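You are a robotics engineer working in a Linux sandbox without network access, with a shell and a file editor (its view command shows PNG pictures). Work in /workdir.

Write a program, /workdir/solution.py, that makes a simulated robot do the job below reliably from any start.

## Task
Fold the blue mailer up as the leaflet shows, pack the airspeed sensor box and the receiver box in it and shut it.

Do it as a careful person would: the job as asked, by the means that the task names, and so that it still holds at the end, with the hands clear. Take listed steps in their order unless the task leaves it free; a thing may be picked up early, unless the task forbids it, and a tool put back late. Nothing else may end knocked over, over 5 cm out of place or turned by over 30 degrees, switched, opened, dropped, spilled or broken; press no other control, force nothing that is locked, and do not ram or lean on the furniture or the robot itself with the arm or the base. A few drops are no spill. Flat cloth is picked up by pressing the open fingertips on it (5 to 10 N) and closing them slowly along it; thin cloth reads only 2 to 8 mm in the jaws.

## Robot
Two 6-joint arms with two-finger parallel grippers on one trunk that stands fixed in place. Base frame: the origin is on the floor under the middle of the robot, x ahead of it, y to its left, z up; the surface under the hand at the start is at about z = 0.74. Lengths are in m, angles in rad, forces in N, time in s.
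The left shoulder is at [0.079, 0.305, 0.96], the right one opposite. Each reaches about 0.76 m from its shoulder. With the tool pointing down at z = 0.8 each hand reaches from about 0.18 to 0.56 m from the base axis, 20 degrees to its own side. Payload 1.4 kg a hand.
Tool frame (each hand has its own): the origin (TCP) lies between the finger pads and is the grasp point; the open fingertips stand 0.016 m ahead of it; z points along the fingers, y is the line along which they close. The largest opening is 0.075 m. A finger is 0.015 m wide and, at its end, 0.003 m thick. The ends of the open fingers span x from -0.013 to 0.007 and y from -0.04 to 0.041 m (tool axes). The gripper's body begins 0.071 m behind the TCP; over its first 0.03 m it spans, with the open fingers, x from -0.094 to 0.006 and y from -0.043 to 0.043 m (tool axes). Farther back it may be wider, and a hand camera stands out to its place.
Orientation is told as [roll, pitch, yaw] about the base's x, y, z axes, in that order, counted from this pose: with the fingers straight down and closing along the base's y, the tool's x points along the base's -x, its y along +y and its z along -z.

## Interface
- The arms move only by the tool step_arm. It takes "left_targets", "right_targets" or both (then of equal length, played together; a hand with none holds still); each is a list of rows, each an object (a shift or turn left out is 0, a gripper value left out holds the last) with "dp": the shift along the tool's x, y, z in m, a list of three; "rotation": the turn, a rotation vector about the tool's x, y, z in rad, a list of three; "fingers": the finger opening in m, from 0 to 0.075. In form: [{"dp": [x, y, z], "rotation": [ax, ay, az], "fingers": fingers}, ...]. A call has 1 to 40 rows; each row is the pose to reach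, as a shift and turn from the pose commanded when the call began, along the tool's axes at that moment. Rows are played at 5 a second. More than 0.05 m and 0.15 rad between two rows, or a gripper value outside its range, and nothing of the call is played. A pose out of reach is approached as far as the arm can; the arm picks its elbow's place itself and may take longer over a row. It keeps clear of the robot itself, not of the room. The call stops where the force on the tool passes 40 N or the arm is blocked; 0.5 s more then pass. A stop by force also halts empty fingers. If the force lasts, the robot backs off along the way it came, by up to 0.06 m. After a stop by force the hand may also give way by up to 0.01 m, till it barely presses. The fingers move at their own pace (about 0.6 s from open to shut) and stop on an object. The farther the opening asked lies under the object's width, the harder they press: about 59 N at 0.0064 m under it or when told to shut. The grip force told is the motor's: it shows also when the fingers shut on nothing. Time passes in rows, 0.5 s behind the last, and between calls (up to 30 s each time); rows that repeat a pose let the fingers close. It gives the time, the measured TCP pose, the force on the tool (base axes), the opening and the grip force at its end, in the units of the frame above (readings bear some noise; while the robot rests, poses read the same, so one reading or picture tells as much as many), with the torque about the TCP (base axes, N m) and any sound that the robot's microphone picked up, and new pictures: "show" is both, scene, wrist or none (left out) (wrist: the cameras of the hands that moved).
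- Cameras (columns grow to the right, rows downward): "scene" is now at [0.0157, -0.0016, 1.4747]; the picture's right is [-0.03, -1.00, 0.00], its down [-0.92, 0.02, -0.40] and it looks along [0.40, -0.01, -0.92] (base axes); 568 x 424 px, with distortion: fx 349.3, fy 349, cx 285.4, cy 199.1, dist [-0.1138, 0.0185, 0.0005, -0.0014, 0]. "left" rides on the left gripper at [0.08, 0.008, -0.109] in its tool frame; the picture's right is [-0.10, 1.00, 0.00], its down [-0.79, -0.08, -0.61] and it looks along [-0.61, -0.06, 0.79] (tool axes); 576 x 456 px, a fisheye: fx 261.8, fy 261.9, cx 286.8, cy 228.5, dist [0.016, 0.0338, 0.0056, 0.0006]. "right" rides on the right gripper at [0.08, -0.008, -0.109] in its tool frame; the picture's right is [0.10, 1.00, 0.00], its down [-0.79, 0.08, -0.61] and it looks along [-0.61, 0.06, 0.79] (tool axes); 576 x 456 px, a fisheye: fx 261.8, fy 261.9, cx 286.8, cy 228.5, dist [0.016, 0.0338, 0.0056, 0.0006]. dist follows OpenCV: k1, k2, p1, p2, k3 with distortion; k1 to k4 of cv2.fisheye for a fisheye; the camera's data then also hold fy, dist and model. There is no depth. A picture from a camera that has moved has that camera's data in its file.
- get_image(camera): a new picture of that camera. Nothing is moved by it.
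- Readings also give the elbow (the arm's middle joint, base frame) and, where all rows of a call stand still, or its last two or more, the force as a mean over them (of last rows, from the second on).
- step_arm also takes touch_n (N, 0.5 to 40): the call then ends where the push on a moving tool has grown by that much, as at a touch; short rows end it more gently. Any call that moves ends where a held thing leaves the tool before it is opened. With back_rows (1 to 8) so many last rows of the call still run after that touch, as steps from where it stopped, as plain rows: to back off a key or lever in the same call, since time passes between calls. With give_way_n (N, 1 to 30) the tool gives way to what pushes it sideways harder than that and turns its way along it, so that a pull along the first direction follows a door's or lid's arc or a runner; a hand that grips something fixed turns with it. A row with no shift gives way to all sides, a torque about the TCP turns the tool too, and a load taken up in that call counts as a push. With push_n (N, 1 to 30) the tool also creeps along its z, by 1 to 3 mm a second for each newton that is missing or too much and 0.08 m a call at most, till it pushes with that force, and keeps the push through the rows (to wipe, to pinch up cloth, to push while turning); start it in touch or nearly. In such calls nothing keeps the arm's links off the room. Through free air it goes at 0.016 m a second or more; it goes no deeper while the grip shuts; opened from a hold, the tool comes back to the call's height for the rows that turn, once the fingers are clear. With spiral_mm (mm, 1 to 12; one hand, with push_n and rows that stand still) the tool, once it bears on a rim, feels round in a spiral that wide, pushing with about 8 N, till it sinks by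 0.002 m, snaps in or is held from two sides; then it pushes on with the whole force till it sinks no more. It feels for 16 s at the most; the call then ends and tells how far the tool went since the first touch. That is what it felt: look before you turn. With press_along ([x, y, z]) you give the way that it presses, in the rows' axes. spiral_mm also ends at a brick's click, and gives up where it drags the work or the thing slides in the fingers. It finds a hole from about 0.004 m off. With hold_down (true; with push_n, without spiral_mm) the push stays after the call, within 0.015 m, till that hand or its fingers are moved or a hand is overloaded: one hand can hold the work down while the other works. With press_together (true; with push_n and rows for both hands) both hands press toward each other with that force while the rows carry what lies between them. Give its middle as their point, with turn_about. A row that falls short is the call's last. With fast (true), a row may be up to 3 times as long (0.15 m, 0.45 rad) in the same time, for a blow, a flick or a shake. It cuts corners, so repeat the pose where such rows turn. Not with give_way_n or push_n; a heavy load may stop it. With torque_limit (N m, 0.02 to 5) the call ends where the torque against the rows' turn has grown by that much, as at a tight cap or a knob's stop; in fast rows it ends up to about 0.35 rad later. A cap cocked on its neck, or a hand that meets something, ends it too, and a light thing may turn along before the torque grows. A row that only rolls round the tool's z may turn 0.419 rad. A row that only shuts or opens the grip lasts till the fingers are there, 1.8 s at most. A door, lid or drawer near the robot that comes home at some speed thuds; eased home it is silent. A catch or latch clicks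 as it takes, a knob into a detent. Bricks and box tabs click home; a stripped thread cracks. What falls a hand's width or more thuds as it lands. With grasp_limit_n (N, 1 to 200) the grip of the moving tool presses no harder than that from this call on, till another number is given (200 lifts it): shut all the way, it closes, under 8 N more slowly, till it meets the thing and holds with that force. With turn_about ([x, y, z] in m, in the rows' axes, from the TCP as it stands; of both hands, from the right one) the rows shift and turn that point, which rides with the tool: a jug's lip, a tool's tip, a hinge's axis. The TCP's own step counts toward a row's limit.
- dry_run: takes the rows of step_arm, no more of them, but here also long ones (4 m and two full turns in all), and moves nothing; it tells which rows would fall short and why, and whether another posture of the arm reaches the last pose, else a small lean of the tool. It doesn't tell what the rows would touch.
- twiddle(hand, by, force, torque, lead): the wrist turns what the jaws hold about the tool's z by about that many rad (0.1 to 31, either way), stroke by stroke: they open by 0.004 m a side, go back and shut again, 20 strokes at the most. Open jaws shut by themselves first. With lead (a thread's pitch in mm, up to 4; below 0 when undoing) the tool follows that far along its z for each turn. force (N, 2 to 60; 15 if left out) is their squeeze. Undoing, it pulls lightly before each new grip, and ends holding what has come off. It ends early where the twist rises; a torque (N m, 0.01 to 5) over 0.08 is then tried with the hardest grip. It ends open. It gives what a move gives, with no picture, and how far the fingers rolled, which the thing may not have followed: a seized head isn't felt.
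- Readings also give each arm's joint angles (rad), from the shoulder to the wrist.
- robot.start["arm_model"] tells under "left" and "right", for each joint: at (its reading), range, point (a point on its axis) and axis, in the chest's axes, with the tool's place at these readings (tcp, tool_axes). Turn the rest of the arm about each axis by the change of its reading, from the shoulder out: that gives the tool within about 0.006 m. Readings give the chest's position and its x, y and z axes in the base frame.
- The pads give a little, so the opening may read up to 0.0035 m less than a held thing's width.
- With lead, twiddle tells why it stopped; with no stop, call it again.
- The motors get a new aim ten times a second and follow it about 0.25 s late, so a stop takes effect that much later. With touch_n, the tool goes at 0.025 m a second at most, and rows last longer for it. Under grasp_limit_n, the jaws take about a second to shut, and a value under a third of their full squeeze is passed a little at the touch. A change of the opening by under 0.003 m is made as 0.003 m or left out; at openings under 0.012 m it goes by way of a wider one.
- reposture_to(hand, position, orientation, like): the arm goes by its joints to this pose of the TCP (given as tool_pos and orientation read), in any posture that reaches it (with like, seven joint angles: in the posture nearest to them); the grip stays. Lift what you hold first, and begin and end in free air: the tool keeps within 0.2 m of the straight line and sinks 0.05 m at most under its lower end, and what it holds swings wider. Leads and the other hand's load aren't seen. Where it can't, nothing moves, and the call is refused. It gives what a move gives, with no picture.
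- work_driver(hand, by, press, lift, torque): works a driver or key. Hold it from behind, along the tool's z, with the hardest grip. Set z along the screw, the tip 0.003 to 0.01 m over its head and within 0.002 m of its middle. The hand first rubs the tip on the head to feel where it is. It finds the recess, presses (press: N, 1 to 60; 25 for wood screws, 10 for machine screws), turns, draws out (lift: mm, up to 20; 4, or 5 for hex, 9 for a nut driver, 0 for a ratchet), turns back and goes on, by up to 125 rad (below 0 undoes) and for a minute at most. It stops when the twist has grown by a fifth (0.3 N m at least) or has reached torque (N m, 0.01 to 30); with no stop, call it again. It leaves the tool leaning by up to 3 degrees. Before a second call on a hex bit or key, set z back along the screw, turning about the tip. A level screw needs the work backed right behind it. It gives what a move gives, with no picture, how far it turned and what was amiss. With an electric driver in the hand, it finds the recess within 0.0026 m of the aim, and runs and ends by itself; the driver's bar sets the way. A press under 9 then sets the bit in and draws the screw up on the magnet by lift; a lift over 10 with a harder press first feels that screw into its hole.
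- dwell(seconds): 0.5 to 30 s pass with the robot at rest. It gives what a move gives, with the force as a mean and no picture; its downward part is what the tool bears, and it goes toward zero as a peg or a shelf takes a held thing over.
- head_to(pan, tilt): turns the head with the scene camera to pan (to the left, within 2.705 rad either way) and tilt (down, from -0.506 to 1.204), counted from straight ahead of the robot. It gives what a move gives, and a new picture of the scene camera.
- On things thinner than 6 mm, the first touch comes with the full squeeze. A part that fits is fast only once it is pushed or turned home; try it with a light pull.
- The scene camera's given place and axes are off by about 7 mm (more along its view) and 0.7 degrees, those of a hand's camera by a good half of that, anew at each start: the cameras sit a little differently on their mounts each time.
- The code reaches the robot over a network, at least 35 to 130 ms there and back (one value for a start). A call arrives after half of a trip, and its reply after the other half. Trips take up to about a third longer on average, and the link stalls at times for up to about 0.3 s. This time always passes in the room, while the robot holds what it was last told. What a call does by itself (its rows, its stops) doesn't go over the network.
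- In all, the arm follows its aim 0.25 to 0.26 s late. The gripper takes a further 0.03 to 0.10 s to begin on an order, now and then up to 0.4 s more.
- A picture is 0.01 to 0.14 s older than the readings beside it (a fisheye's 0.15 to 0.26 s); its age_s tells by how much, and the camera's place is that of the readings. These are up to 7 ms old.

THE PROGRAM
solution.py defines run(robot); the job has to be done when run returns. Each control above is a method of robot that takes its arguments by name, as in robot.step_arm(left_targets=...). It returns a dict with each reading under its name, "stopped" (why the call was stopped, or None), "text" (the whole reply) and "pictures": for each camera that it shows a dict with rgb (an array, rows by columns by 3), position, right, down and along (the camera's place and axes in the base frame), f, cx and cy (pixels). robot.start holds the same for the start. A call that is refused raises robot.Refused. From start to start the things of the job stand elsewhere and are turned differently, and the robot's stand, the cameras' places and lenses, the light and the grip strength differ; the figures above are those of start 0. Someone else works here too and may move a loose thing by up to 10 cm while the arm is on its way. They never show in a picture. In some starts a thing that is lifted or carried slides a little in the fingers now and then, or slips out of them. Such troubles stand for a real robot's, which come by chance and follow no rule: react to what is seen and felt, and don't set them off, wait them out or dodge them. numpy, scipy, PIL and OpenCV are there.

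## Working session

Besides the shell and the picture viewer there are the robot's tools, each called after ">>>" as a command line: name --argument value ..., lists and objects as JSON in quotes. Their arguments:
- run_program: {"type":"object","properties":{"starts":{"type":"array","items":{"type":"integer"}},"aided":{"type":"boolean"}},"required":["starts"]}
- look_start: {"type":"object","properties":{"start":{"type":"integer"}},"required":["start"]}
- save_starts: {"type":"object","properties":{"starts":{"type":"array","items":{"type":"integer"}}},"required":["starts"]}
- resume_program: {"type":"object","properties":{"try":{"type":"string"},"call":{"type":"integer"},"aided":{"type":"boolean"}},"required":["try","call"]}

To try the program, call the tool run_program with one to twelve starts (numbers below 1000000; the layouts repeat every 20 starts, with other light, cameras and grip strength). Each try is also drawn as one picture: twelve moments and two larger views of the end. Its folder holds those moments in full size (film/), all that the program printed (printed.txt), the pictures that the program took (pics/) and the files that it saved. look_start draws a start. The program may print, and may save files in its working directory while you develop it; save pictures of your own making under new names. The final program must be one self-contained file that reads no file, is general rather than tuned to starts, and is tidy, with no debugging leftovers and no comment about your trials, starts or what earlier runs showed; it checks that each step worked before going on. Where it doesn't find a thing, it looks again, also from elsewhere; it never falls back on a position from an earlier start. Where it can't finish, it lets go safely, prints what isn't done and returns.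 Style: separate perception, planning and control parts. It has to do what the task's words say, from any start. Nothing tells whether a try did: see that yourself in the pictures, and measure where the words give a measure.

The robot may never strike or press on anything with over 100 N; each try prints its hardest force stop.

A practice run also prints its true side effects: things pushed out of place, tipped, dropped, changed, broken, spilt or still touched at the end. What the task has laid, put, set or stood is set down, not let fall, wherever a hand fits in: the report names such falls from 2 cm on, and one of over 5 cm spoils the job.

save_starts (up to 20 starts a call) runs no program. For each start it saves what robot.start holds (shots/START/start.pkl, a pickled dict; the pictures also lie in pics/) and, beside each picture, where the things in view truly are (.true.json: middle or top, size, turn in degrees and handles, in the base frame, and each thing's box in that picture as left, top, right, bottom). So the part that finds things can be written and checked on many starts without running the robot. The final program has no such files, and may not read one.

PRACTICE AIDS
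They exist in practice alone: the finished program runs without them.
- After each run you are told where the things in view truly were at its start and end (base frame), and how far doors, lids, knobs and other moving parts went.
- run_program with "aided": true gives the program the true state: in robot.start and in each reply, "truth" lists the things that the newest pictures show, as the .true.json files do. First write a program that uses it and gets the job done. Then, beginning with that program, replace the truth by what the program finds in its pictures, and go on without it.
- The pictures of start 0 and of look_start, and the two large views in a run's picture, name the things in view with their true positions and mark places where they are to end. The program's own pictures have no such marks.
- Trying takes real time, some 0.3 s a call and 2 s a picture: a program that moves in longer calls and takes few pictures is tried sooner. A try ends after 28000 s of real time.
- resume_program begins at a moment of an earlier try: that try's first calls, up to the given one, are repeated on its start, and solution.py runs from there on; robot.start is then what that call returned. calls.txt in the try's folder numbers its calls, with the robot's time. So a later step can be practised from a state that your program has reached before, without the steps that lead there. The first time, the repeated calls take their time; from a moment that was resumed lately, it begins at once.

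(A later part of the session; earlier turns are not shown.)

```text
fold_wing right @340 (417 -96 4) L=-2 rW=100
pack white @366 (416 -97 4) 
pack yellow @388 (416 -96 4) 
  look 424  TRUE T=36 EST T=42
fold_tuck @410 (424 -93 6) L=7 T=36
  look 439  TRUE T=36 EST T=42
shift_mailer @424 (414 -93 0) 
  !! 447 ['stopped in row 5 (right hand): the held thing left the tool; the commanded pose is now the measured one']
shut_lid @439 (421 -92 1) L=91 T=95
DONE 458 t987

start 41: the program ran to its end; ended at 954 s after 456 calls; force stops 0; side effects: none; picture: runs/108_start41/film.png
truly, at the start (base frame, m): blue mailer middle [0.238, -0.03, 0.741], turned -90.0 degrees; airspeed sensor box middle [0.468, 0.168, 0.749], turned -36.0 degrees; blue mailer inside top [0.242, -0.03, 0.743], turned -90.0 degrees; receiver box middle [0.489, -0.219, 0.749], turned 60.0 degrees; blue mailer right back ear middle [0.324, -0.145, 0.741], turned to 0.0 degrees (shut 90.0, open 0.0); blue mailer right lid wing middle [0.412, -0.136, 0.741], turned to 0.0 degrees (shut 90.0, open 0.0); blue mailer right wall top middle [0.237, -0.19, 0.741], turned to 0.0 degrees (shut 90.0, open 0.0); blue mailer right outer wall middle [0.237, -0.155, 0.741], turned to -0.0 degrees (shut 90.0, open 0.0); blue mailer right inner wall middle [0.237, -0.224, 0.741], turned to 0.0 degrees (shut 90.0, open 0.0); blue mailer back wall middle [0.326, -0.03, 0.741], turned to -0.0 degrees (shut 90.0, open 0.0); blue mailer lid middle [0.412, -0.031, 0.741], turned to -0.0 degrees (shut 90.0, open 0.0); blue mailer left back ear middle [0.324, 0.084, 0.741], turned to 0.0 degrees (shut 90.0, open 0.0); blue mailer left wall top middle [0.238, 0.13, 0.741], turned to 0.0 degrees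 (shut 90.0, open 0.0); blue mailer left inner wall middle [0.238, 0.164, 0.741], turned to 0.0 degrees (shut 90.0, open 0.0); blue mailer left outer wall middle [0.238, 0.095, 0.741], turned to -0.0 degrees (shut 90.0, open 0.0); blue mailer left lid wing middle [0.413, 0.075, 0.741], turned to 0.0 degrees (shut 90.0, open 0.0)
truly, at the end (base frame, m): blue mailer left wall top middle [0.414, 0.059, 0.805], turned to 79.9 degrees (shut 90.0, open 0.0); blue mailer right wall top middle [0.427, -0.121, 0.805], turned to 80.4 degrees (shut 90.0, open 0.0); blue mailer left outer wall middle [0.414, 0.062, 0.773], turned to 89.6 degrees (shut 90.0, open 0.0); blue mailer left inner wall middle [0.414, 0.055, 0.775], turned to 99.3 degrees (shut 90.0, open 0.0); blue mailer right outer wall middle [0.427, -0.125, 0.773], turned to 89.6 degrees (shut 90.0, open 0.0); blue mailer right inner wall middle [0.426, -0.117, 0.775], turned to 98.8 degrees (shut 90.0, open 0.0); blue mailer lid middle [0.421, -0.031, 0.802], turned to 91.2 degrees (shut 90.0, open 0.0); blue mailer front wall middle [0.364, -0.035, 0.773], turned to 89.2 degrees (shut 90.0, open 0.0); trailing edge strip middle [0.317, 0.312, 0.76], turned 0.0 degrees; leading edge strip middle [0.317, 0.375, 0.765], turned 0.0 degrees; strip holder middle [0.317, 0.38, 0.75], turned -90.0 degrees; battery pack middle [0.307, -0.465, 0.75], turned -86.0 degrees; autopilot middle [0.412, -0.465, 0.748], turned -180.0 degrees; satellite antenna middle [0.502, -0.465, 0.773], turned -90.0 degrees; antenna holder middle [0.502, -0.465, 0.75], turned -90.0 degrees; mailer leaflet middle [0.677, -0.115, 0.873], turned -89.0 degrees
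truly, parts that move: blue mailer right back ear turns from 90 (shut) to 0 (open) degrees: 0 at the start, -13.8 to 157.5 on the way, 89.5 at the end; blue mailer right lid wing turns from 90 (shut) to 0 (open) degrees: 0 at the start, 0 to 166.9 on the way, 100 at the end; blue mailer right wall top turns from 90 (shut) to 0 (open) degrees: 0 at the start, -0.2 to 99 on the way, 80.4 at the end; blue mailer right outer wall turns from 90 (shut) to 0 (open) degrees: -0 at the start, -7.2 to 90.5 on the way, 89.6 at the end; blue mailer right inner wall turns from 90 (shut) to 0 (open) degrees: 0 at the start, 0 to 106.9 on the way, 98.8 at the end; blue mailer back wall turns from 90 (shut) to 0 (open) degrees: -0 at the start, -0 to 91.2 on the way, 91.2 at the end; blue mailer lid turns from 90 (shut) to 0 (open) degrees: -0 at the start, -6.9 to 91.2 on the way, 91.2 at the end; blue mailer left back ear turns from 90 (shut) to 0 (open) degrees: 0 at the start, -13.8 to 156 on the way, 89.5 at the end
survey @0 (239 -31 -0) 
drag_mailer @36 (273 -28 3) 
set aside (airspeed sensor box): the airspeed sensor box is not to be seen
set_aside white @42 (272 -27 3) F=1 B=1 L=-0 T=-1 lW=0 rW=0
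set_aside white @68 (272 -27 3) 
set_aside yellow @81 (272 -27 3) 
pry_wing @94 (272 -28 3) lW=12
fold_back_wall @107 (409 -35 2) F=32 B=84 L=1 lW=0
fold_front_wall @155 (410 -36 2) F=83 B=84
fold_ears right @183 (410 -35 2) F=76 B=77 rBE=94 rFE=97
fold_ears left @209 (410 -36 2) F=76 B=75 lBE=94 lFE=99
straighten_walls left @235 (410 -35 3) F=84 B=84
fold_side left @253 (408 -35 2) F=88 B=87 lO=90
fold_side right @293 (407 -34 3) rO=90
fold_wing left @331 (406 -35 3) L=-2 lW=100
fold_wing right @356 (407 -35 3) L=-2 rW=100
pack white @382 (407 -36 3) 
pack yellow @404 (407 -36 3) 
fold_tuck @426 (411 -33 4) L=5 T=38
shut_lid @440 (420 -31 4) L=91 T=85
DONE 456 t953

start 42: the program ran to its end; ended at 976 s after 447 calls; force stops 0; side effects: none; picture: runs/108_start42/film.png
truly, at the start (base frame, m): blue mailer middle [0.246, 0.1, 0.741], turned -67.0 degrees; airspeed sensor box middle [0.509, 0.387, 0.749], turned 153.0 degrees; blue mailer inside top [0.249, 0.102, 0.743], turned -67.0 degrees; receiver box middle [0.483, -0.153, 0.749], turned 66.0 degrees; clamp bar middle [0.287, -0.465, 0.746], turned -90.0 degrees; battery pack middle [0.307, -0.315, 0.75], turned -86.0 degrees; autopilot middle [0.412, -0.315, 0.748], turned -180.0 degrees; leading edge strip middle [0.317, 0.525, 0.765], turned 0.0 degrees; satellite antenna middle [0.502, -0.315, 0.773], turned -90.0 degrees; spruce stringer middle [0.317, 0.572, 0.758], turned 0.0 degrees; trailing edge strip middle [0.317, 0.462, 0.76], turned 0.0 degrees; strip holder middle [0.317, 0.53, 0.75], turned -90.0 degrees; carbon tube middle [0.317, 0.612, 0.759], turned 0.0 degrees; antenna holder middle [0.502, -0.315, 0.75], turned -90.0 degrees; peg strip middle [0.287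, -0.615, 0.749], turned -90.0 degrees; blue mailer left inner wall middle [0.17, 0.279, 0.741], turned to 0.0 degrees (shut 90.0, open 0.0)
truly, at the end (base frame, m): blue mailer right wall top middle [0.426, -0.028, 0.805], turned to 80.2 degrees (shut 90.0, open 0.0); blue mailer left wall top middle [0.422, 0.152, 0.805], turned to 79.9 degrees (shut 90.0, open 0.0); blue mailer right outer wall middle [0.426, -0.031, 0.773], turned to 89.6 degrees (shut 90.0, open 0.0); blue mailer left outer wall middle [0.422, 0.156, 0.773], turned to 89.6 degrees (shut 90.0, open 0.0); blue mailer right inner wall middle [0.426, -0.024, 0.775], turned to 99.1 degrees (shut 90.0, open 0.0); blue mailer left inner wall middle [0.422, 0.149, 0.775], turned to 99.4 degrees (shut 90.0, open 0.0); blue mailer lid middle [0.424, 0.062, 0.802], turned to 91.2 degrees (shut 90.0, open 0.0); blue mailer front wall middle [0.367, 0.061, 0.773], turned to 89.2 degrees (shut 90.0, open 0.0); battery pack middle [0.307, -0.315, 0.75], turned -86.0 degrees; trailing edge strip middle [0.317, 0.462, 0.76], turned 0.0 degrees; autopilot middle [0.412, -0.315, 0.748], turned -180.0 degrees; satellite antenna middle [0.502, -0.315, 0.773], turned -90.0 degrees; antenna holder middle [0.502, -0.315, 0.75], turned -90.0 degrees; leading edge strip middle [0.317, 0.525, 0.765], turned 0.0 degrees; strip holder middle [0.317, 0.53, 0.75], turned -90.0 degrees; spruce stringer middle [0.317, 0.572, 0.758], turned 0.0 degrees
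truly, parts that move: blue mailer left inner wall turns from 90 (shut) to 0 (open) degrees: 0 at the start, 0 to 112.9 on the way, 99.4 at the end; blue mailer back wall turns from 90 (shut) to 0 (open) degrees: -0 at the start, -0 to 91.2 on the way, 91.2 at the end; blue mailer left back ear turns from 90 (shut) to 0 (open) degrees: 0 at the start, -12.1 to 155.6 on the way, 89.5 at the end; blue mailer lid turns from 90 (shut) to 0 (open) degrees: -0 at the start, -7.2 to 91.2 on the way, 91.2 at the end; blue mailer right inner wall turns from 90 (shut) to 0 (open) degrees: 0 at the start, 0 to 107.2 on the way, 99.1 at the end; blue mailer left lid wing turns from 90 (shut) to 0 (open) degrees: 0 at the start, -1.3 to 156.9 on the way, 93.9 at the end; blue mailer right wall top turns from 90 (shut) to 0 (open) degrees: 0 at the start, -0.2 to 99.3 on the way, 80.2 at the end; blue mailer left outer wall turns from 90 (shut) to 0 (open) degrees: -0 at the start, -0 to 91.1 on the way, 89.6 at the end
survey @0 (246 100 23) 
drag_mailer @36 (269 62 8) 
set_aside yellow @42 (269 62 8) 
pry_wing @55 (269 62 8) lW=11
fold_back_wall @68 (413 68 3) lW=8 B=82 L=1 F=35
fold_front_wall @116 (414 68 3) B=82 F=84
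fold_ears right @144 (413 68 3) B=75 F=76 rBE=93 rFE=98
fold_ears left @170 (414 68 3) B=75 F=76 lBE=93 lFE=98
straighten_walls left @196 (414 68 3) B=82 F=85
fold_side left @214 (410 70 2) B=88 F=88 lO=90
fold_side right @254 (407 68 3) rO=90
fold_wing left @292 (408 67 2) lW=94 L=-2
fold_wing right @317 (408 67 2) L=-2 rW=99
pack white @343 (409 67 2) 
pack (receiver box): the receiver box is not between the fingers
pack yellow @365 (409 67 2) lW=94 L=-1 rW=99 T=-1
pack yellow @395 (409 68 2) 
fold_tuck @417 (414 66 2) L=6 T=37
  look 447  TRUE T=88 EST T=97
shut_lid @431 (423 65 2) L=91 T=88
DONE 447 t976

start 43: the program ran to its end; ended at 961 s after 436 calls; force stops 0; side effects: none; picture: runs/108_start43/film.png
truly, at the start (base frame, m): blue mailer middle [0.306, 0.028, 0.741], turned -102.0 degrees; airspeed sensor box middle [0.511, 0.203, 0.749], turned -154.0 degrees; blue mailer inside top [0.31, 0.027, 0.743], turned -102.0 degrees; receiver box middle [0.5, -0.211, 0.749], turned -60.0 degrees; clamp bar middle [0.337, -0.515, 0.746], turned -90.0 degrees; battery pack middle [0.357, -0.365, 0.75], turned -86.0 degrees; leading edge strip middle [0.367, 0.475, 0.765], turned 0.0 degrees; spruce stringer middle [0.367, 0.522, 0.758], turned 0.0 degrees; trailing edge strip middle [0.367, 0.412, 0.76], turned 0.0 degrees; strip holder middle [0.367, 0.48, 0.75], turned -90.0 degrees; carbon tube middle [0.367, 0.562, 0.759], turned 0.0 degrees; autopilot middle [0.462, -0.365, 0.748], turned -180.0 degrees; peg strip middle [0.337, -0.665, 0.749], turned -90.0 degrees; satellite antenna middle [0.552, -0.365, 0.773], turned -90.0 degrees; blue mailer right inner wall middle [0.265, -0.162, 0.741], turned to 0.0 degrees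 (shut 90.0, open 0.0); antenna holder middle [0.552, -0.365, 0.75], turned -90.0 degrees
truly, at the end (base frame, m): blue mailer right wall top middle [0.426, -0.075, 0.805], turned to 80.8 degrees (shut 90.0, open 0.0); blue mailer left wall top middle [0.425, 0.106, 0.805], turned to 79.7 degrees (shut 90.0, open 0.0); blue mailer right outer wall middle [0.426, -0.078, 0.773], turned to 89.6 degrees (shut 90.0, open 0.0); blue mailer right inner wall middle [0.426, -0.071, 0.775], turned to 98.5 degrees (shut 90.0, open 0.0); blue mailer left outer wall middle [0.424, 0.109, 0.773], turned to 89.6 degrees (shut 90.0, open 0.0); blue mailer left inner wall middle [0.425, 0.102, 0.775], turned to 99.5 degrees (shut 90.0, open 0.0); blue mailer lid middle [0.426, 0.015, 0.802], turned to 91.2 degrees (shut 90.0, open 0.0); blue mailer front wall middle [0.368, 0.015, 0.773], turned to 89.2 degrees (shut 90.0, open 0.0); battery pack middle [0.357, -0.365, 0.75], turned -86.0 degrees; trailing edge strip middle [0.367, 0.412, 0.76], turned 0.0 degrees; autopilot middle [0.462, -0.365, 0.748], turned -180.0 degrees; satellite antenna middle [0.552, -0.365, 0.773], turned -90.0 degrees; leading edge strip middle [0.367, 0.475, 0.765], turned 0.0 degrees; antenna holder middle [0.552, -0.365, 0.75], turned -90.0 degrees; strip holder middle [0.367, 0.48, 0.75], turned -90.0 degrees; spruce stringer middle [0.367, 0.522, 0.758], turned 0.0 degrees
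truly, parts that move: blue mailer right inner wall turns from 90 (shut) to 0 (open) degrees: 0 at the start, 0 to 107.5 on the way, 98.5 at the end; blue mailer left wall top turns from 90 (shut) to 0 (open) degrees: 0 at the start, 0 to 92.3 on the way, 79.7 at the end; blue mailer left outer wall turns from 90 (shut) to 0 (open) degrees: -0 at the start, -0 to 90.9 on the way, 89.6 at the end; blue mailer left inner wall turns from 90 (shut) to 0 (open) degrees: 0 at the start, 0 to 111.7 on the way, 99.5 at the end; blue mailer right wall top turns from 90 (shut) to 0 (open) degrees: 0 at the start, -0.1 to 98.7 on the way, 80.8 at the end; blue mailer left front ear turns from 90 (shut) to 0 (open) degrees: -0 at the start, -14.6 to 162.4 on the way, 89.5 at the end; blue mailer right back ear turns from 90 (shut) to 0 (open) degrees: 0 at the start, -13.5 to 157.9 on the way, 89.5 at the end; blue mailer right outer wall turns from 90 (shut) to 0 (open) degrees: -0 at the start, -11.2 to 90.5 on the way, 89.6 at the end
survey @0 (305 28 -12) 
drag_mailer @36 (270 31 -1) 
drag_mailer @42 (270 17 5) 
set_aside white @48 (270 16 4) 
set_aside yellow @61 (269 17 5) 
pry_wing @74 (270 17 5) lW=10
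fold_back_wall @87 (414 17 2) lW=0 B=84 L=1 F=35
fold_front_wall @135 (415 17 2) B=82 F=85
fold_ears right @163 (415 18 2) B=73 F=78 rBE=95 rFE=100
fold_ears left @189 (415 17 2) B=74 F=76 lBE=93 lFE=98
straighten_walls left @215 (415 17 3) B=84 F=85
fold_side left @233 (413 18 2) B=89 F=87 lO=90
fold_side right @272 (411 17 2) rO=90
fold_wing left @311 (411 17 2) lW=97 L=-1
fold_wing right @336 (411 17 2) L=-1 rW=101
pack white @362 (412 17 2) 
pack yellow @384 (412 18 2) 
fold_tuck @406 (415 16 2) L=5 T=39
shut_lid @420 (424 16 1) L=91 T=85
DONE 436 t960

start 44: the program ran to its end; ended at 950 s after 435 calls; force stops 0; side effects: none; picture: runs/108_start44/film.png
truly, at the start (base frame, m): blue mailer middle [0.261, 0.084, 0.741], turned -93.0 degrees; airspeed sensor box middle [0.381, 0.366, 0.749], turned -81.0 degrees; blue mailer inside top [0.265, 0.084, 0.743], turned -93.0 degrees; receiver box middle [0.45, -0.15, 0.749], turned 39.0 degrees; blue mailer right outer wall middle [0.255, -0.041, 0.741], turned to -0.0 degrees (shut 90.0, open 0.0); blue mailer right wall top middle [0.253, -0.076, 0.741], turned to 0.0 degrees (shut 90.0, open 0.0); blue mailer right back ear middle [0.342, -0.035, 0.741], turned to 0.0 degrees (shut 90.0, open 0.0); blue mailer right inner wall middle [0.252, -0.11, 0.741], turned to 0.0 degrees (shut 90.0, open 0.0); blue mailer right front ear middle [0.169, -0.027, 0.741], turned to -0.0 degrees (shut 90.0, open 0.0); blue mailer back wall middle [0.349, 0.08, 0.741], turned to -0.0 degrees (shut 90.0, open 0.0); blue mailer front wall middle [0.174, 0.088, 0.741], turned to 0.0 degrees (shut 90.0, open 0.0); blue mailer right lid wing middle [0.431, -0.03, 0.741], turned to 0.0 degrees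 (shut 90.0, open 0.0); blue mailer left outer wall middle [0.267, 0.209, 0.741], turned to -0.0 degrees (shut 90.0, open 0.0); blue mailer lid middle [0.435, 0.076, 0.741], turned to -0.0 degrees (shut 90.0, open 0.0); blue mailer left wall top middle [0.269, 0.244, 0.741], turned to 0.0 degrees (shut 90.0, open 0.0); blue mailer left back ear middle [0.353, 0.195, 0.741], turned to 0.0 degrees (shut 90.0, open 0.0)
truly, at the end (base frame, m): blue mailer right wall top middle [0.425, -0.028, 0.805], turned to 80.3 degrees (shut 90.0, open 0.0); blue mailer left wall top middle [0.424, 0.152, 0.805], turned to 80.1 degrees (shut 90.0, open 0.0); blue mailer right outer wall middle [0.425, -0.032, 0.773], turned to 89.6 degrees (shut 90.0, open 0.0); blue mailer right inner wall middle [0.425, -0.025, 0.775], turned to 99.0 degrees (shut 90.0, open 0.0); blue mailer left outer wall middle [0.424, 0.155, 0.773], turned to 89.6 degrees (shut 90.0, open 0.0); blue mailer left inner wall middle [0.424, 0.148, 0.775], turned to 99.2 degrees (shut 90.0, open 0.0); blue mailer lid middle [0.425, 0.062, 0.802], turned to 91.2 degrees (shut 90.0, open 0.0); blue mailer front wall middle [0.368, 0.061, 0.773], turned to 89.2 degrees (shut 90.0, open 0.0); battery pack middle [0.307, -0.315, 0.75], turned -86.0 degrees; autopilot middle [0.412, -0.315, 0.748], turned -180.0 degrees; trailing edge strip middle [0.317, 0.46, 0.76], turned 2.0 degrees; satellite antenna middle [0.502, -0.315, 0.773], turned -90.0 degrees; antenna holder middle [0.502, -0.315, 0.75], turned -90.0 degrees; leading edge strip middle [0.317, 0.525, 0.765], turned 0.0 degrees; strip holder middle [0.317, 0.53, 0.75], turned -90.0 degrees; mailer leaflet middle [0.669, 0.085, 0.873], turned -94.0 degrees
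truly, parts that move: blue mailer right outer wall turns from 90 (shut) to 0 (open) degrees: -0 at the start, -6.5 to 90.4 on the way, 89.6 at the end; blue mailer right wall top turns from 90 (shut) to 0 (open) degrees: 0 at the start, -0.1 to 99.3 on the way, 80.3 at the end; blue mailer right back ear turns from 90 (shut) to 0 (open) degrees: 0 at the start, -12.1 to 157.6 on the way, 89.5 at the end; blue mailer right inner wall turns from 90 (shut) to 0 (open) degrees: 0 at the start, 0 to 106.6 on the way, 99 at the end; blue mailer right front ear turns from 90 (shut) to 0 (open) degrees: -0 at the start, -16.1 to 161.7 on the way, 89.5 at the end; blue mailer back wall turns from 90 (shut) to 0 (open) degrees: -0 at the start, -0 to 91.2 on the way, 91.2 at the end; blue mailer front wall turns from 90 (shut) to 0 (open) degrees: 0 at the start, 0 to 142.2 on the way, 89.2 at the end; blue mailer right lid wing turns from 90 (shut) to 0 (open) degrees: 0 at the start, 0 to 165.3 on the way, 99.1 at the end
survey @0 (262 83 -2) 
drag_mailer @36 (267 67 3) 
set_aside white @42 (267 66 3) 
set_aside yellow @55 (266 67 3) 
pry_wing @68 (267 67 3) lW=10
fold_back_wall @81 (412 66 3) lW=6 B=84 L=1 F=33
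fold_front_wall @129 (413 66 3) B=82 F=85
fold_ears right @157 (413 67 3) B=74 F=78 rBE=94 rFE=97
fold_ears left @183 (413 66 3) B=75 F=76 lBE=92 lFE=100
straighten_walls left @209 (413 66 3) B=84 F=85
  look 272  TRUE rFE=79 EST rFE=96
fold_side left @227 (410 67 2) B=87 F=88 lO=90
fold_side right @272 (412 63 2) rO=90
fold_wing left @310 (411 63 2) lW=96 L=-2
fold_wing right @335 (411 64 2) L=-2 rW=99
pack white @361 (411 62 2) 
pack yellow @383 (411 64 2) 
fold_tuck @405 (414 63 2) L=1 T=39
  look 435  TRUE T=88 EST T=103
shut_lid @419 (424 63 1) L=91 T=88
DONE 435 t949

start 45: the program ran to its end; ended at 1056 s after 497 calls; force stops 0; side effects: none; picture: runs/108_start45/film.png
truly, at the start (base frame, m): blue mailer middle [0.263, 0.073, 0.741], turned -114.0 degrees; airspeed sensor box middle [0.463, 0.262, 0.749], turned -119.0 degrees; blue mailer inside top [0.267, 0.071, 0.743], turned -114.0 degrees; receiver box middle [0.35, -0.213, 0.749], turned 40.0 degrees; blue mailer right back ear middle [0.295, -0.067, 0.741], turned to 0.0 degrees (shut 90.0, open 0.0); blue mailer right outer wall middle [0.212, -0.041, 0.741], turned to -0.0 degrees (shut 90.0, open 0.0); blue mailer right wall top middle [0.198, -0.073, 0.741], turned to 0.0 degrees (shut 90.0, open 0.0); blue mailer right inner wall middle [0.184, -0.104, 0.741], turned to 0.0 degrees (shut 90.0, open 0.0); blue mailer left outer wall middle [0.315, 0.187, 0.741], turned to -0.0 degrees (shut 90.0, open 0.0); blue mailer right lid wing middle [0.38, -0.095, 0.741], turned to 0.0 degrees (shut 90.0, open 0.0); blue mailer left wall top middle [0.329, 0.219, 0.741], turned to 0.0 degrees (shut 90.0, open 0.0); blue mailer back wall middle [0.344, 0.037, 0.741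], turned to -0.0 degrees (shut 90.0, open 0.0); blue mailer left front ear middle [0.232, 0.213, 0.741], turned to -0.0 degrees (shut 90.0, open 0.0); blue mailer left inner wall middle [0.343, 0.25, 0.741], turned to 0.0 degrees (shut 90.0, open 0.0); blue mailer right front ear middle [0.137, 0.004, 0.741], turned to -0.0 degrees (shut 90.0, open 0.0); blue mailer left back ear middle [0.39, 0.142, 0.741], turned to 0.0 degrees (shut 90.0, open 0.0)
truly, at the end (base frame, m): airspeed sensor box middle [0.402, 0.036, 0.752], turned 180.0 degrees; receiver box middle [0.393, -0.099, 0.749], turned -1.0 degrees; blue mailer left wall top middle [0.419, 0.106, 0.805], turned to 80.3 degrees (shut 90.0, open 0.0); blue mailer right wall top middle [0.417, -0.074, 0.805], turned to 81.8 degrees (shut 90.0, open 0.0); blue mailer left lid wing middle [0.417, 0.096, 0.789], turned to 95.2 degrees (shut 90.0, open 0.0); blue mailer right lid wing middle [0.415, -0.064, 0.789], turned to 93.0 degrees (shut 90.0, open 0.0); blue mailer left outer wall middle [0.419, 0.11, 0.773], turned to 89.6 degrees (shut 90.0, open 0.0); blue mailer right outer wall middle [0.417, -0.077, 0.773], turned to 89.6 degrees (shut 90.0, open 0.0); blue mailer tuck flap middle [0.365, 0.017, 0.791], turned to 96.8 degrees (shut 90.0, open 0.0); blue mailer lid middle [0.419, 0.016, 0.812], turned to 81.9 degrees (shut 90.0, open 0.0); blue mailer front wall middle [0.362, 0.017, 0.773], turned to 89.9 degrees (shut 90.0, open 0.0); battery pack middle [0.307, -0.365, 0.75], turned -86.0 degrees; trailing edge strip middle [0.317, 0.412, 0.76], turned 0.0 degrees; autopilot middle [0.412, -0.365, 0.748], turned -180.0 degrees; satellite antenna middle [0.502, -0.365, 0.773], turned -90.0 degrees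; antenna holder middle [0.502, -0.365, 0.75], turned -90.0 degrees
truly, parts that move: blue mailer right back ear turns from 90 (shut) to 0 (open) degrees: 0 at the start, -13.6 to 157.1 on the way, 89.9 at the end; blue mailer right outer wall turns from 90 (shut) to 0 (open) degrees: -0 at the start, -9.7 to 90.5 on the way, 89.6 at the end; blue mailer right wall top turns from 90 (shut) to 0 (open) degrees: 0 at the start, -0.2 to 99 on the way, 81.8 at the end; blue mailer right inner wall turns from 90 (shut) to 0 (open) degrees: 0 at the start, 0 to 106.6 on the way, 97.5 at the end; blue mailer left outer wall turns from 90 (shut) to 0 (open) degrees: -0 at the start, -0 to 90.9 on the way, 89.6 at the end; blue mailer right lid wing turns from 90 (shut) to 0 (open) degrees: 0 at the start, 0 to 164.4 on the way, 93 at the end; blue mailer left wall top turns from 90 (shut) to 0 (open) degrees: 0 at the start, 0 to 92.2 on the way, 80.3 at the end; blue mailer back wall turns from 90 (shut) to 0 (open) degrees: -0 at the start, -0 to 91.2 on the way, 90.6 at the end
survey @0 (264 75 -24) 
set_aside yellow @36 (264 75 -24) 
drag_mailer @49 (262 43 -9) 
drag_mailer @55 (265 24 1) 
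set_aside white @61 (264 24 1) 
pry_wing @74 (265 24 1) lW=11
fold_back_wall @87 (416 15 1) lW=1 B=83 L=1 F=34
fold_front_wall @135 (417 14 1) B=82 F=85
fold_ears right @163 (417 15 1) B=75 F=77 rBE=94 rFE=100
fold_ears left @189 (417 14 1) B=75 F=76 lBE=93 lFE=98
straighten_walls left @215 (418 14 1) B=84 F=83
  look 272  TRUE rFE=90 EST rFE=98
fold_side left @233 (418 15 -0) B=89 F=88 lO=90
fold_side right @272 (416 15 1) rO=90
fold_wing left @310 (416 14 1) lW=97 L=-2
fold_wing right @335 (415 14 1) L=-2 rW=99
pack white @361 (416 12 1) 
pack yellow @383 (490 116 -10) 
shift_mailer @404 (409 21 0) 
fold_tuck @419 (415 19 -1) L=5 T=38
  look 449  TRUE T=98 EST T=109
shut_lid @433 (417 17 -1) L=81 T=98
press_lid @449 (417 17 -1) L=81 T=97
press_lid @461 (417 17 -1) L=82 T=97
press_lid @473 (417 17 -1) L=82 T=97
  look 497  TRUE T=97 EST T=104
press_lid @485 (417 17 -1) L=82 T=97
press_lid @497 
FAILED 497 Trouble('press lid does not succeed')

start 46: the program ran to its end; ended at 917 s after 430 calls; force stops 0; side effects: none; picture: runs/108_start46/film.png
truly, at the start (base frame, m): blue mailer middle [0.351, -0.069, 0.741], turned -64.0 degrees; airspeed sensor box middle [0.612, 0.164, 0.749], turned 10.0 degrees; blue mailer inside top [0.355, -0.067, 0.743], turned -64.0 degrees; receiver box middle [0.599, -0.231, 0.749], turned 15.0 degrees; blue mailer right front ear middle [0.324, -0.21, 0.741], turned to -0.0 degrees (shut 90.0, open 0.0); blue mailer right outer wall middle [0.406, -0.181, 0.741], turned to -0.0 degrees (shut 90.0, open 0.0); blue mailer right wall top middle [0.422, -0.212, 0.741], turned to 0.0 degrees (shut 90.0, open 0.0); blue mailer right inner wall middle [0.437, -0.243, 0.741], turned to 0.0 degrees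 (shut 90.0, open 0.0); blue mailer front wall middle [0.272, -0.107, 0.741], turned to 0.0 degrees (shut 90.0, open 0.0); leading edge strip middle [0.417, 0.425, 0.765], turned 0.0 degrees; spruce stringer middle [0.417, 0.472, 0.758], turned 0.0 degrees; carbon tube middle [0.417, 0.512, 0.759], turned 0.0 degrees; trailing edge strip middle [0.417, 0.362, 0.76], turned 0.0 degrees; strip holder middle [0.417, 0.43, 0.75], turned -90.0 degrees; blue mailer right back ear middle [0.48, -0.134, 0.741], turned to 0.0 degrees (shut 90.0, open 0.0); battery pack middle [0.407, -0.415, 0.75], turned -86.0 degrees
truly, at the end (base frame, m): blue mailer right wall top middle [0.435, -0.09, 0.805], turned to 80.3 degrees (shut 90.0, open 0.0); blue mailer left wall top middle [0.42, 0.09, 0.805], turned to 79.4 degrees (shut 90.0, open 0.0); blue mailer right outer wall middle [0.435, -0.093, 0.773], turned to 89.6 degrees (shut 90.0, open 0.0); blue mailer right inner wall middle [0.435, -0.086, 0.775], turned to 98.9 degrees (shut 90.0, open 0.0); blue mailer left outer wall middle [0.42, 0.093, 0.773], turned to 89.7 degrees (shut 90.0, open 0.0); blue mailer left inner wall middle [0.42, 0.086, 0.775], turned to 99.8 degrees (shut 90.0, open 0.0); blue mailer lid middle [0.428, 0.0, 0.802], turned to 91.2 degrees (shut 90.0, open 0.0); blue mailer front wall middle [0.371, -0.005, 0.773], turned to 89.2 degrees (shut 90.0, open 0.0); trailing edge strip middle [0.417, 0.362, 0.76], turned 0.0 degrees; battery pack middle [0.407, -0.415, 0.75], turned -86.0 degrees; leading edge strip middle [0.417, 0.425, 0.765], turned 0.0 degrees; strip holder middle [0.417, 0.43, 0.75], turned -90.0 degrees; autopilot middle [0.512, -0.415, 0.748], turned -180.0 degrees; spruce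 stringer middle [0.417, 0.472, 0.758], turned 0.0 degrees; satellite antenna middle [0.602, -0.415, 0.773], turned -90.0 degrees; antenna holder middle [0.602, -0.415, 0.75], turned -90.0 degrees
truly, parts that move: blue mailer right front ear turns from 90 (shut) to 0 (open) degrees: -0 at the start, -12.8 to 162 on the way, 89.5 at the end; blue mailer right outer wall turns from 90 (shut) to 0 (open) degrees: -0 at the start, -8.1 to 90.5 on the way, 89.6 at the end; blue mailer right wall top turns from 90 (shut) to 0 (open) degrees: 0 at the start, -0.2 to 99 on the way, 80.3 at the end; blue mailer right inner wall turns from 90 (shut) to 0 (open) degrees: 0 at the start, 0 to 106.8 on the way, 98.9 at the end; blue mailer front wall turns from 90 (shut) to 0 (open) degrees: 0 at the start, 0 to 141.1 on the way, 89.2 at the end; blue mailer right back ear turns from 90 (shut) to 0 (open) degrees: 0 at the start, -13.3 to 158.6 on the way, 89.5 at the end; blue mailer left inner wall turns from 90 (shut) to 0 (open) degrees: 0 at the start, 0 to 112.9 on the way, 99.8 at the end; blue mailer left wall top turns from 90 (shut) to 0 (open) degrees: 0 at the start, -0.2 to 88.8 on the way, 79.4 at the end
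survey @0 (349 -69 26) 
drag_mailer @36 (282 -27 20) 
drag_mailer @42 (275 -11 11) 
drag_mailer @48 (272 -2 7) 
set_aside white @54 (271 -2 7) 
pry_wing @67 (271 -2 7) lW=10
  look 96  PLACE-ERR[-1.1  6.3 -0.5]
fold_back_wall @80 (413 -1 5) lW=-0 B=82 L=1 F=33
fold_front_wall @128 (414 -1 5) B=82 F=83
fold_ears right @156 (414 -1 5) B=73 F=77 rBE=95 rFE=97
fold_ears left @182 (414 -1 5) B=75 F=76 lBE=93 lFE=98
straighten_walls left @208 (414 -1 6) B=84 F=85
fold_side left @226 (412 2 5) B=87 F=88 lO=90
fold_side right @267 (411 2 6) rO=90
fold_wing left @305 (412 1 6) lW=96 L=-2
fold_wing right @330 (412 2 6) L=-2 rW=99
pack white @356 (412 1 6) 
pack yellow @378 (412 1 6) 
fold_tuck @400 (420 0 5) L=2 T=38
shut_lid @414 (427 -0 5) L=91 T=88
DONE 430 t917

start 47: the program ran to its end; ended at 970 s after 465 calls; force stops 0; side effects: none; picture: runs/108_start47/film.png
truly, at the start (base frame, m): blue mailer middle [0.422, 0.048, 0.741], turned -83.0 degrees; airspeed sensor box middle [0.621, 0.273, 0.749], turned 85.0 degrees; blue mailer inside top [0.426, 0.048, 0.743], turned -83.0 degrees; receiver box middle [0.667, -0.115, 0.749], turned 167.0 degrees; clamp bar middle [0.437, -0.515, 0.746], turned -90.0 degrees; battery pack middle [0.457, -0.365, 0.75], turned -86.0 degrees; peg strip middle [0.437, -0.665, 0.749], turned -90.0 degrees; autopilot middle [0.562, -0.365, 0.748], turned -180.0 degrees; leading edge strip middle [0.467, 0.475, 0.765], turned 0.0 degrees; spruce stringer middle [0.467, 0.522, 0.758], turned 0.0 degrees; trailing edge strip middle [0.467, 0.412, 0.76], turned 0.0 degrees; carbon tube middle [0.467, 0.562, 0.759], turned 0.0 degrees; strip holder middle [0.467, 0.48, 0.75], turned -90.0 degrees; satellite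 antenna middle [0.652, -0.365, 0.773], turned -90.0 degrees; tail servo middle [0.537, -0.77, 0.762], turned 0.0 degrees; antenna holder middle [0.652, -0.365, 0.75], turned -90.0 degrees
truly, at the end (base frame, m): blue mailer right wall top middle [0.418, -0.076, 0.805], turned to 80.4 degrees (shut 90.0, open 0.0); blue mailer left wall top middle [0.422, 0.104, 0.805], turned to 80.1 degrees (shut 90.0, open 0.0); blue mailer right outer wall middle [0.418, -0.08, 0.773], turned to 89.6 degrees (shut 90.0, open 0.0); blue mailer right inner wall middle [0.418, -0.073, 0.775], turned to 98.8 degrees (shut 90.0, open 0.0); blue mailer left outer wall middle [0.422, 0.107, 0.773], turned to 89.6 degrees (shut 90.0, open 0.0); blue mailer left inner wall middle [0.422, 0.1, 0.775], turned to 99.2 degrees (shut 90.0, open 0.0); blue mailer lid middle [0.42, 0.014, 0.802], turned to 91.2 degrees (shut 90.0, open 0.0); blue mailer front wall middle [0.363, 0.015, 0.773], turned to 89.2 degrees (shut 90.0, open 0.0); battery pack middle [0.457, -0.365, 0.75], turned -86.0 degrees; trailing edge strip middle [0.467, 0.412, 0.76], turned 0.0 degrees; leading edge strip middle [0.467, 0.475, 0.765], turned 0.0 degrees; autopilot middle [0.562, -0.365, 0.748], turned -180.0 degrees; strip holder middle [0.467, 0.48, 0.75], turned -90.0 degrees; spruce stringer middle [0.467, 0.522, 0.758], turned 0.0 degrees; satellite antenna middle [0.652, -0.365, 0.773], turned -90.0 degrees; antenna holder middle [0.652, -0.365, 0.75], turned -90.0 degrees
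truly, parts that move: blue mailer left front ear turns from 90 (shut) to 0 (open) degrees: -0 at the start, -9.7 to 162.5 on the way, 89.5 at the end; blue mailer left outer wall turns from 90 (shut) to 0 (open) degrees: -0 at the start, -0 to 91.2 on the way, 89.6 at the end; blue mailer left wall top turns from 90 (shut) to 0 (open) degrees: 0 at the start, 0 to 89.4 on the way, 80.1 at the end; blue mailer left inner wall turns from 90 (shut) to 0 (open) degrees: 0 at the start, 0 to 106.6 on the way, 99.2 at the end; blue mailer right front ear turns from 90 (shut) to 0 (open) degrees: -0 at the start, -9.7 to 162.5 on the way, 89.5 at the end; blue mailer right inner wall turns from 90 (shut) to 0 (open) degrees: 0 at the start, 0 to 106.7 on the way, 98.8 at the end; blue mailer front wall turns from 90 (shut) to 0 (open) degrees: 0 at the start, 0 to 139.6 on the way, 89.2 at the end; blue mailer right wall top turns from 90 (shut) to 0 (open) degrees: 0 at the start, -0.2 to 98.2 on the way, 80.4 at the end
survey @0 (421 47 7) 
drag_mailer @36 (306 19 7) 
drag_mailer @42 (282 15 6) 
set_aside white @48 (282 14 6) 
set_aside yellow @61 (282 14 6) 
pry_wing @74 (282 14 6) lW=12
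fold_back_wall @87 (412 18 0) lW=2 B=83 L=1 F=35
fold_front_wall @135 (412 18 0) B=82 F=83
fold_ears right @163 (412 18 0) B=74 F=75 rBE=93 rFE=98
fold_ears left @189 (412 18 0) B=75 F=75 lBE=94 lFE=98
straighten_walls left @215 (413 18 1) B=84 F=84
fold_side left @233 (410 19 -0) B=87 F=88 lO=90
fold_side right @272 (405 18 0) rO=90
fold_wing left @310 (406 17 0) lW=98 L=-2
fold_wing right @335 (406 18 0) L=-2 rW=96
pack (airspeed sensor box): the airspeed sensor box is not between the fingers
pack white @361 (406 17 0) lW=98 L=-2 rW=96 T=-1
pack white @391 (406 17 0) 
pack yellow @413 (406 17 0) 
fold_tuck @435 (412 14 -1) L=1 T=38
shut_lid @449 (419 13 -1) L=91 T=88
DONE 465 t970
```

```bash
cd /workdir && python dev/tr.py 108_start45 383 420 2>&1 | cut -c1-260 | head -80; cat src/p5_plans.py | sed -n 215,376p
```

```text
-- pack yellow
384 t847 r[540 -236 95] m[0 -1 -1] w75 |   
385 t848 r[527 -228 75] m[-2 -1 -4] w75 |   
387 t851 r[530 -227 5] m[-0 -0 -1] w62 |   
389 t854 r[530 -227 5] m[-0 -1 -1] w42 g7 |   
390 t859 r[347 -166 98] m[-1 -1 -2] w41 g7 |   
392 t862 r[411 -14 98] m[-0 -3 -1] w41 g7 | (439 97 -10.1)  
393 t865 r[411 -14 19] m[17 13 22] F[-1 -1 -4] w41 g7 | (490 116 -9.5)  rP=82 rI=98 rW=92 L=10
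394 t866 r[411 -14 40] m[1 -3 -2] w49 | (492 117 -10.0)  L=-1
395 t868 r[411 -14 140] m[2 -1 -1] w49 |   
397 t869 r[341 -14 155] m[1 -0 -2] w49 |   
398 t872 l[345 177 140] m[-2 1 -2] w75 r[350 -153 140] m[-1 0 -1] w75 |   
399 t875 l[467 204 142] m[0 1 0] w75 r[472 -176 142] m[1 -0 -1] w75 |   
402 t878 l[345 177 140] m[-1 -0 -1] w75 r[350 -153 140] m[-0 -1 -1] w75 |   
-- shift_mailer
405 t881 r[347 -119 190] m[-0 -1 -0] w75 |   
406 t884 l[442 169 99] m[1 -2 1] w45 |   
408 t886 l[438 146 43] m[1 -1 0] w45 |   
409 t888 l[438 146 43] m[-1 -0 -2] w2 g55 | (490 118 -10.1)  
410 t892 l[352 38 43] m[1 -1 0] w2 g55 | (412 22 0.1)  
411 t893 l[352 38 43] m[0 -0 0] w30 |   
412 t894 l[352 64 108] m[-1 1 0] w30 |   
413 t897 l[339 183 140] m[-2 1 -2] w75 r[339 -147 140] m[-0 -1 -2] w75 |   
414 t900 l[461 208 142] m[-0 0 -0] w75 r[461 -172 142] m[-0 -0 -1] w75 |   
417 t904 l[339 183 140] m[1 -1 -0] w75 r[339 -147 140] m[-0 0 -1] w75 |   
-- fold_tuck
420 t908 l[473 69 216] m[-1 -1 -3] w40 |   


def sweeping_side(angle, way):
    """The side of the fingertip that meets a panel that is swept over, by the panel's angle."""
    return -2.5 + way * np.interp(angle, [50, 120], [5.5, -5.5]), 0, FINGER_END


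def on_ear(wall, wall_angle, ear, yaw, height, push=1.0, gap=0, roll=62):
    way = 1 if wall == "back" else -1
    return on_panel(f"left {wall} ear", {wall: wall_angle, f"left {wall} ear": ear},
                    (way * (WALL_X + height), EAR_Y + 41, -gap), push * crease_force(ear, 57, 41),
                    (yaw, roll, 5), sweeping_side(ear, way))


def folding_ear(wall, wall_angle):
    """Aims beside the flat ear, then round to well past square, and back out.

    The finger pushes low and rises as it goes, so that the wall does not tip and ground the ear.
    """
    yaws = (-3, -3, -5, -8, -15, -24, -28, -30) if wall == "back" else (-5, -5, -5, -5, -5, -5, -5, -3)
    fold = [on_ear(wall, np.interp(ear, [90, 150], [wall_angle, 72]), ear, yaw, height, 1, 0 if ear else 20, roll)
            for ear, yaw, height, roll in zip((0, 15, 40, 65, 90, 112, 133, 157 if wall == "back" else 153), yaws,
                                              (11, 11, 13, 14, 15, 14, 13, 13), (48, 50, 55, 60, 62, 62, 62, 62))]
    yaw = -25 if wall == "back" else -8
    leave = [on_ear(wall, 74, 122, yaw, 10, roll=60), on_ear(wall, 74, 100, yaw, 8, 0.5, roll=58),
             aim(0, 125, 18, yaw, 58, 5), aim(0, 175, 30, -5, 50, 5)]
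    return [fold[0].shifted(0, 40, 12), fold[0].shifted(0, 20, 2)] + fold, leave


def straightening(wall):
    """Aims that push a leaning wall past upright, from its end."""
    way, yaw = (1, 4) if wall == "back" else (-1, -8)
    before, pushed, after = (
        on_panel(wall, {wall: angle}, (way * (WALL_X + 34), 82, -gap), push, (yaw, 66, 5), sweeping_side(0, way))
        for angle, gap, push in ((69, 12, 0), (97, 0, 1), (80, 8, 0)))
    return [before.shifted(0, 60, 20), before, pushed, after, after.shifted(0, 60, 20)]


SIDE_X = -20.0


def side_angles(outer, top, inner):
    return {"left outer": outer, "left top": top, "left inner": inner}


def scooping_side(y, z, down=0):
    return Aim(vec(0, y, z), attitude(0, np.interp(y, (214, 234), (52, 43)), 15), 0, -down * Z, vec(3, 2, FINGER_END))


def under_side(outer, top, inner):
    """The inner finger lifts the side flap by the back of its inner wall, opening as it goes."""
    x, roll, pitch, opening = (np.interp(outer, (20, 42, 64, 84), values) for values in (
        (0, 0.37 * SIDE_X, 0.73 * SIDE_X, SIDE_X), (52, 56, 58, 58), (15, 20, 22, 22), (0, 0, 30, 70)))
    return on_panel("left inner", side_angles(outer, top, inner), (x, INNER_Y + 42, -1),
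                    0.7, (0, roll, pitch), (2, -opening / 2 - 1, FINGER_END), opening)


def round_side(outer, top, inner, height):
    """The inner finger rolls the inner wall over while the outer one backs the outer wall."""
    angles = side_angles(outer, top, inner)
    finger = on_panel("left inner", angles, (SIDE_X, INNER_Y + 42, -0.5), 0, (), Z)
    _, out, up = on_panel("left outer", angles, (0, SIDE_Y + height, 0), 0, (), Z).point - finger.point
    opening = np.hypot(out, up)
    return Aim(finger.point, attitude(0, np.degrees(np.arctan2(-up, out)), 19), opening,
               vec(0, -1, -1 - (inner > 80)), vec(2, -opening / 2, FINGER_END))


def raising_side(outer):
    return [under_side(*angles) for angles in ((42, 8, 20), (64, 9, 22), (84, 10, 24)) if angles[0] > outer]


def rolling_side(bend):
    return [round_side(87, top, inner, height) for top, inner, height in (
        (16, 48, 44), (18, 72, 40), (18, 95, 36), (20, 115, 32), (22, 128, 30)) if top + inner > bend]


def astride_side(z, opening, y=90, down=0):
    return Aim(vec(SIDE_X, y, z), attitude(0, 0, 16), opening, -down * Z, vec(2, 0, FINGER_END))


def behind_wing(wing, push=1.0, gap=0, roll=65):
    """The fingertip behind the standing lid's wing; pushed back, the lid leans as far as it can."""
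    yaw = np.interp(wing, (20, 45, 70, 92, 115, 135, 152), (0, -2, -7, -15, -24, -30, -34))
    lever, lid = np.interp(wing, (20, 70), (42, 35)), np.interp(wing, (80, 115), (-1, -5))
    return on_panel("left wing", {"back": 88.5, "lid": lid, "left wing": wing}, (184, WING_Y + lever, -gap),
                    push * max(crease_force(wing, 100, lever), 1.2), (yaw, roll, 5), sweeping_side(wing, 1))


def folding_wing(wing):
    """Aims to the back of the wing, over the side wall that it rubs on, round to well past square, and back out."""
    start = behind_wing(wing, 0, gap=16, roll=55)
    rub, fold = ([behind_wing(angle) for angle in angles if angle > wing + 5]
                 for angles in ((20, 34, 46, 58, 70, 80), (92, 115, 135, 152, 167)))
    leave = [behind_wing(*values) for values in ((135, 0.5), (105, 0.2), (80, 0))]
    return [aim(10, 170, 140, 10, 55, 5), start.shifted(0, 28, 15), start], rub, fold, leave + [aim(-10, 150, 130, 0, 60, 5)]


def beside_mailer(x):
    return aim(min(x, 130), 250, 95, 0, 0, GRASP_PITCH)


def packing():
    """Aims that bring a box to the front wall, over it and between the wings, and the one that sets it down."""
    jaws = aim(-7, 27, CARD + GRASP_HEIGHT + 2, 0, -7, GRASP_PITCH)
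    return jaws.shifted(-65, 150, 88), [jaws.shifted(-65, 0, 88), jaws.shifted(0, 0, 88)], jaws


TUCK_STOP = 116.0    # where the tuck flap meets the edges of the folded wings


def on_tuck(tuck, lid, opening=0.0, down=0):
    """The jaws about the tuck flap, from above its corner."""
    placed = panel_frames({"back": 89, "lid": lid, "tuck": tuck})["tuck"]
    return Aim(apply(placed, (TUCK_X + 42, 48, CARD / 2)), placed[:3, :3] @ turn(90 * Y) @ attitude(90, 0, 52),
               opening, -down * Z, (FINGER_END - 8) * Z)


def against_tuck(lid, tuck, lever, push=0.0, drag=0.0, roll=0.0, gap=0):
    """The near fingertip of the open jaws on the tuck flap, pushing on it and dragging towards its end."""
    placed = panel_frames({"back": 89, "lid": lid, "tuck": tuck})["tuck"]
    return Aim(apply(placed, (TUCK_X + lever, 10, -gap)), attitude(90, roll, 32), 64,
               placed[:3, :3] @ vec(drag, 0, push), vec(2, -32, FINGER_END))


def astride_lid(lid, lever, down):
    """The fingertips on the lid and on the tuck flap, which lies on the wings, both as far from their crease."""
    near = against_tuck(lid, TUCK_STOP, lever).point
    ahead, _, up = on_lid(lid, 0, 0, lever=lever).point - near
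    opening = np.hypot(ahead, up) + 1
    return Aim(near, attitude(90, np.degrees(np.arctan2(-up, ahead)), 32), opening, -down * Z, vec(2, -opening / 2, FINGER_END))


def on_lid(lid, roll, opening, down=0, gap=0, lever=43):
    """The far fingertip on the lid."""
    point = apply(panel_frames({"back": 89, "lid": lid})["lid"], (TUCK_X - lever, 10, -gap))
    return Aim(point, attitude(90, roll, 32), opening, -down * Z, vec(2, opening / 2, FINGER_END))


PRESS_LID = [on_lid(88, 10, 60, 3), on_lid(90, 10, 60, 6)]


def bending_tuck(first_lid, first_tuck):
    """Aims to the tuck flap, and aims that bend it till it lies on the wings.

    The lid is let lean forward early, lest the finger slide towards the crease.
    """
    start = against_tuck(first_lid, first_tuck, 50, roll=-6 - first_lid / 2, gap=10)
    bend = [against_tuck(max(lid, first_lid + lid / 3), tuck, *values) for lid, tuck, *values in (
        (19, 50, 50, 0.7, -0.4, -3), (23, 62, 50, 1.2, -0.7, 0), (25, 80, 49, 1.8, -0.7, 3),
        (25, 98, 48, 2.2, -0.3, 5), (25, TUCK_STOP, 46, 3, 0.2, 5)) if tuck > first_tuck + 6]
    lean = against_tuck(max(11, first_lid + 5), first_tuck + 2, 50, 0.35, -0.2, -5)
    return [aim(-50, 90, 245, 90, -20, 35, 64), start.shifted(-10, 10, 20), start], [lean] + bend


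def shutting(first_lid):
    """Aims that take the fold between the fingers, lead the tuck flap in behind the front wall and press the lid home."""
    lid = max(26, first_lid + 10)
    take = [astride_lid(lid, 44, 2).pushing(ahead, 0, -2) for ahead in (1.5, 1, 0.5)]
    lead = [astride_lid(*values) for values in ((45, 42.5, 2), (57, 41, 2), (69, 39.5, 2)) if values[0] > lid + 5]
    press = [on_lid(*values) for values in (
        (71, -25, 46, 2), (74, -10, 52, 2), (80, 5, 56, 2))]
    return take + lead + press + PRESS_LID
```

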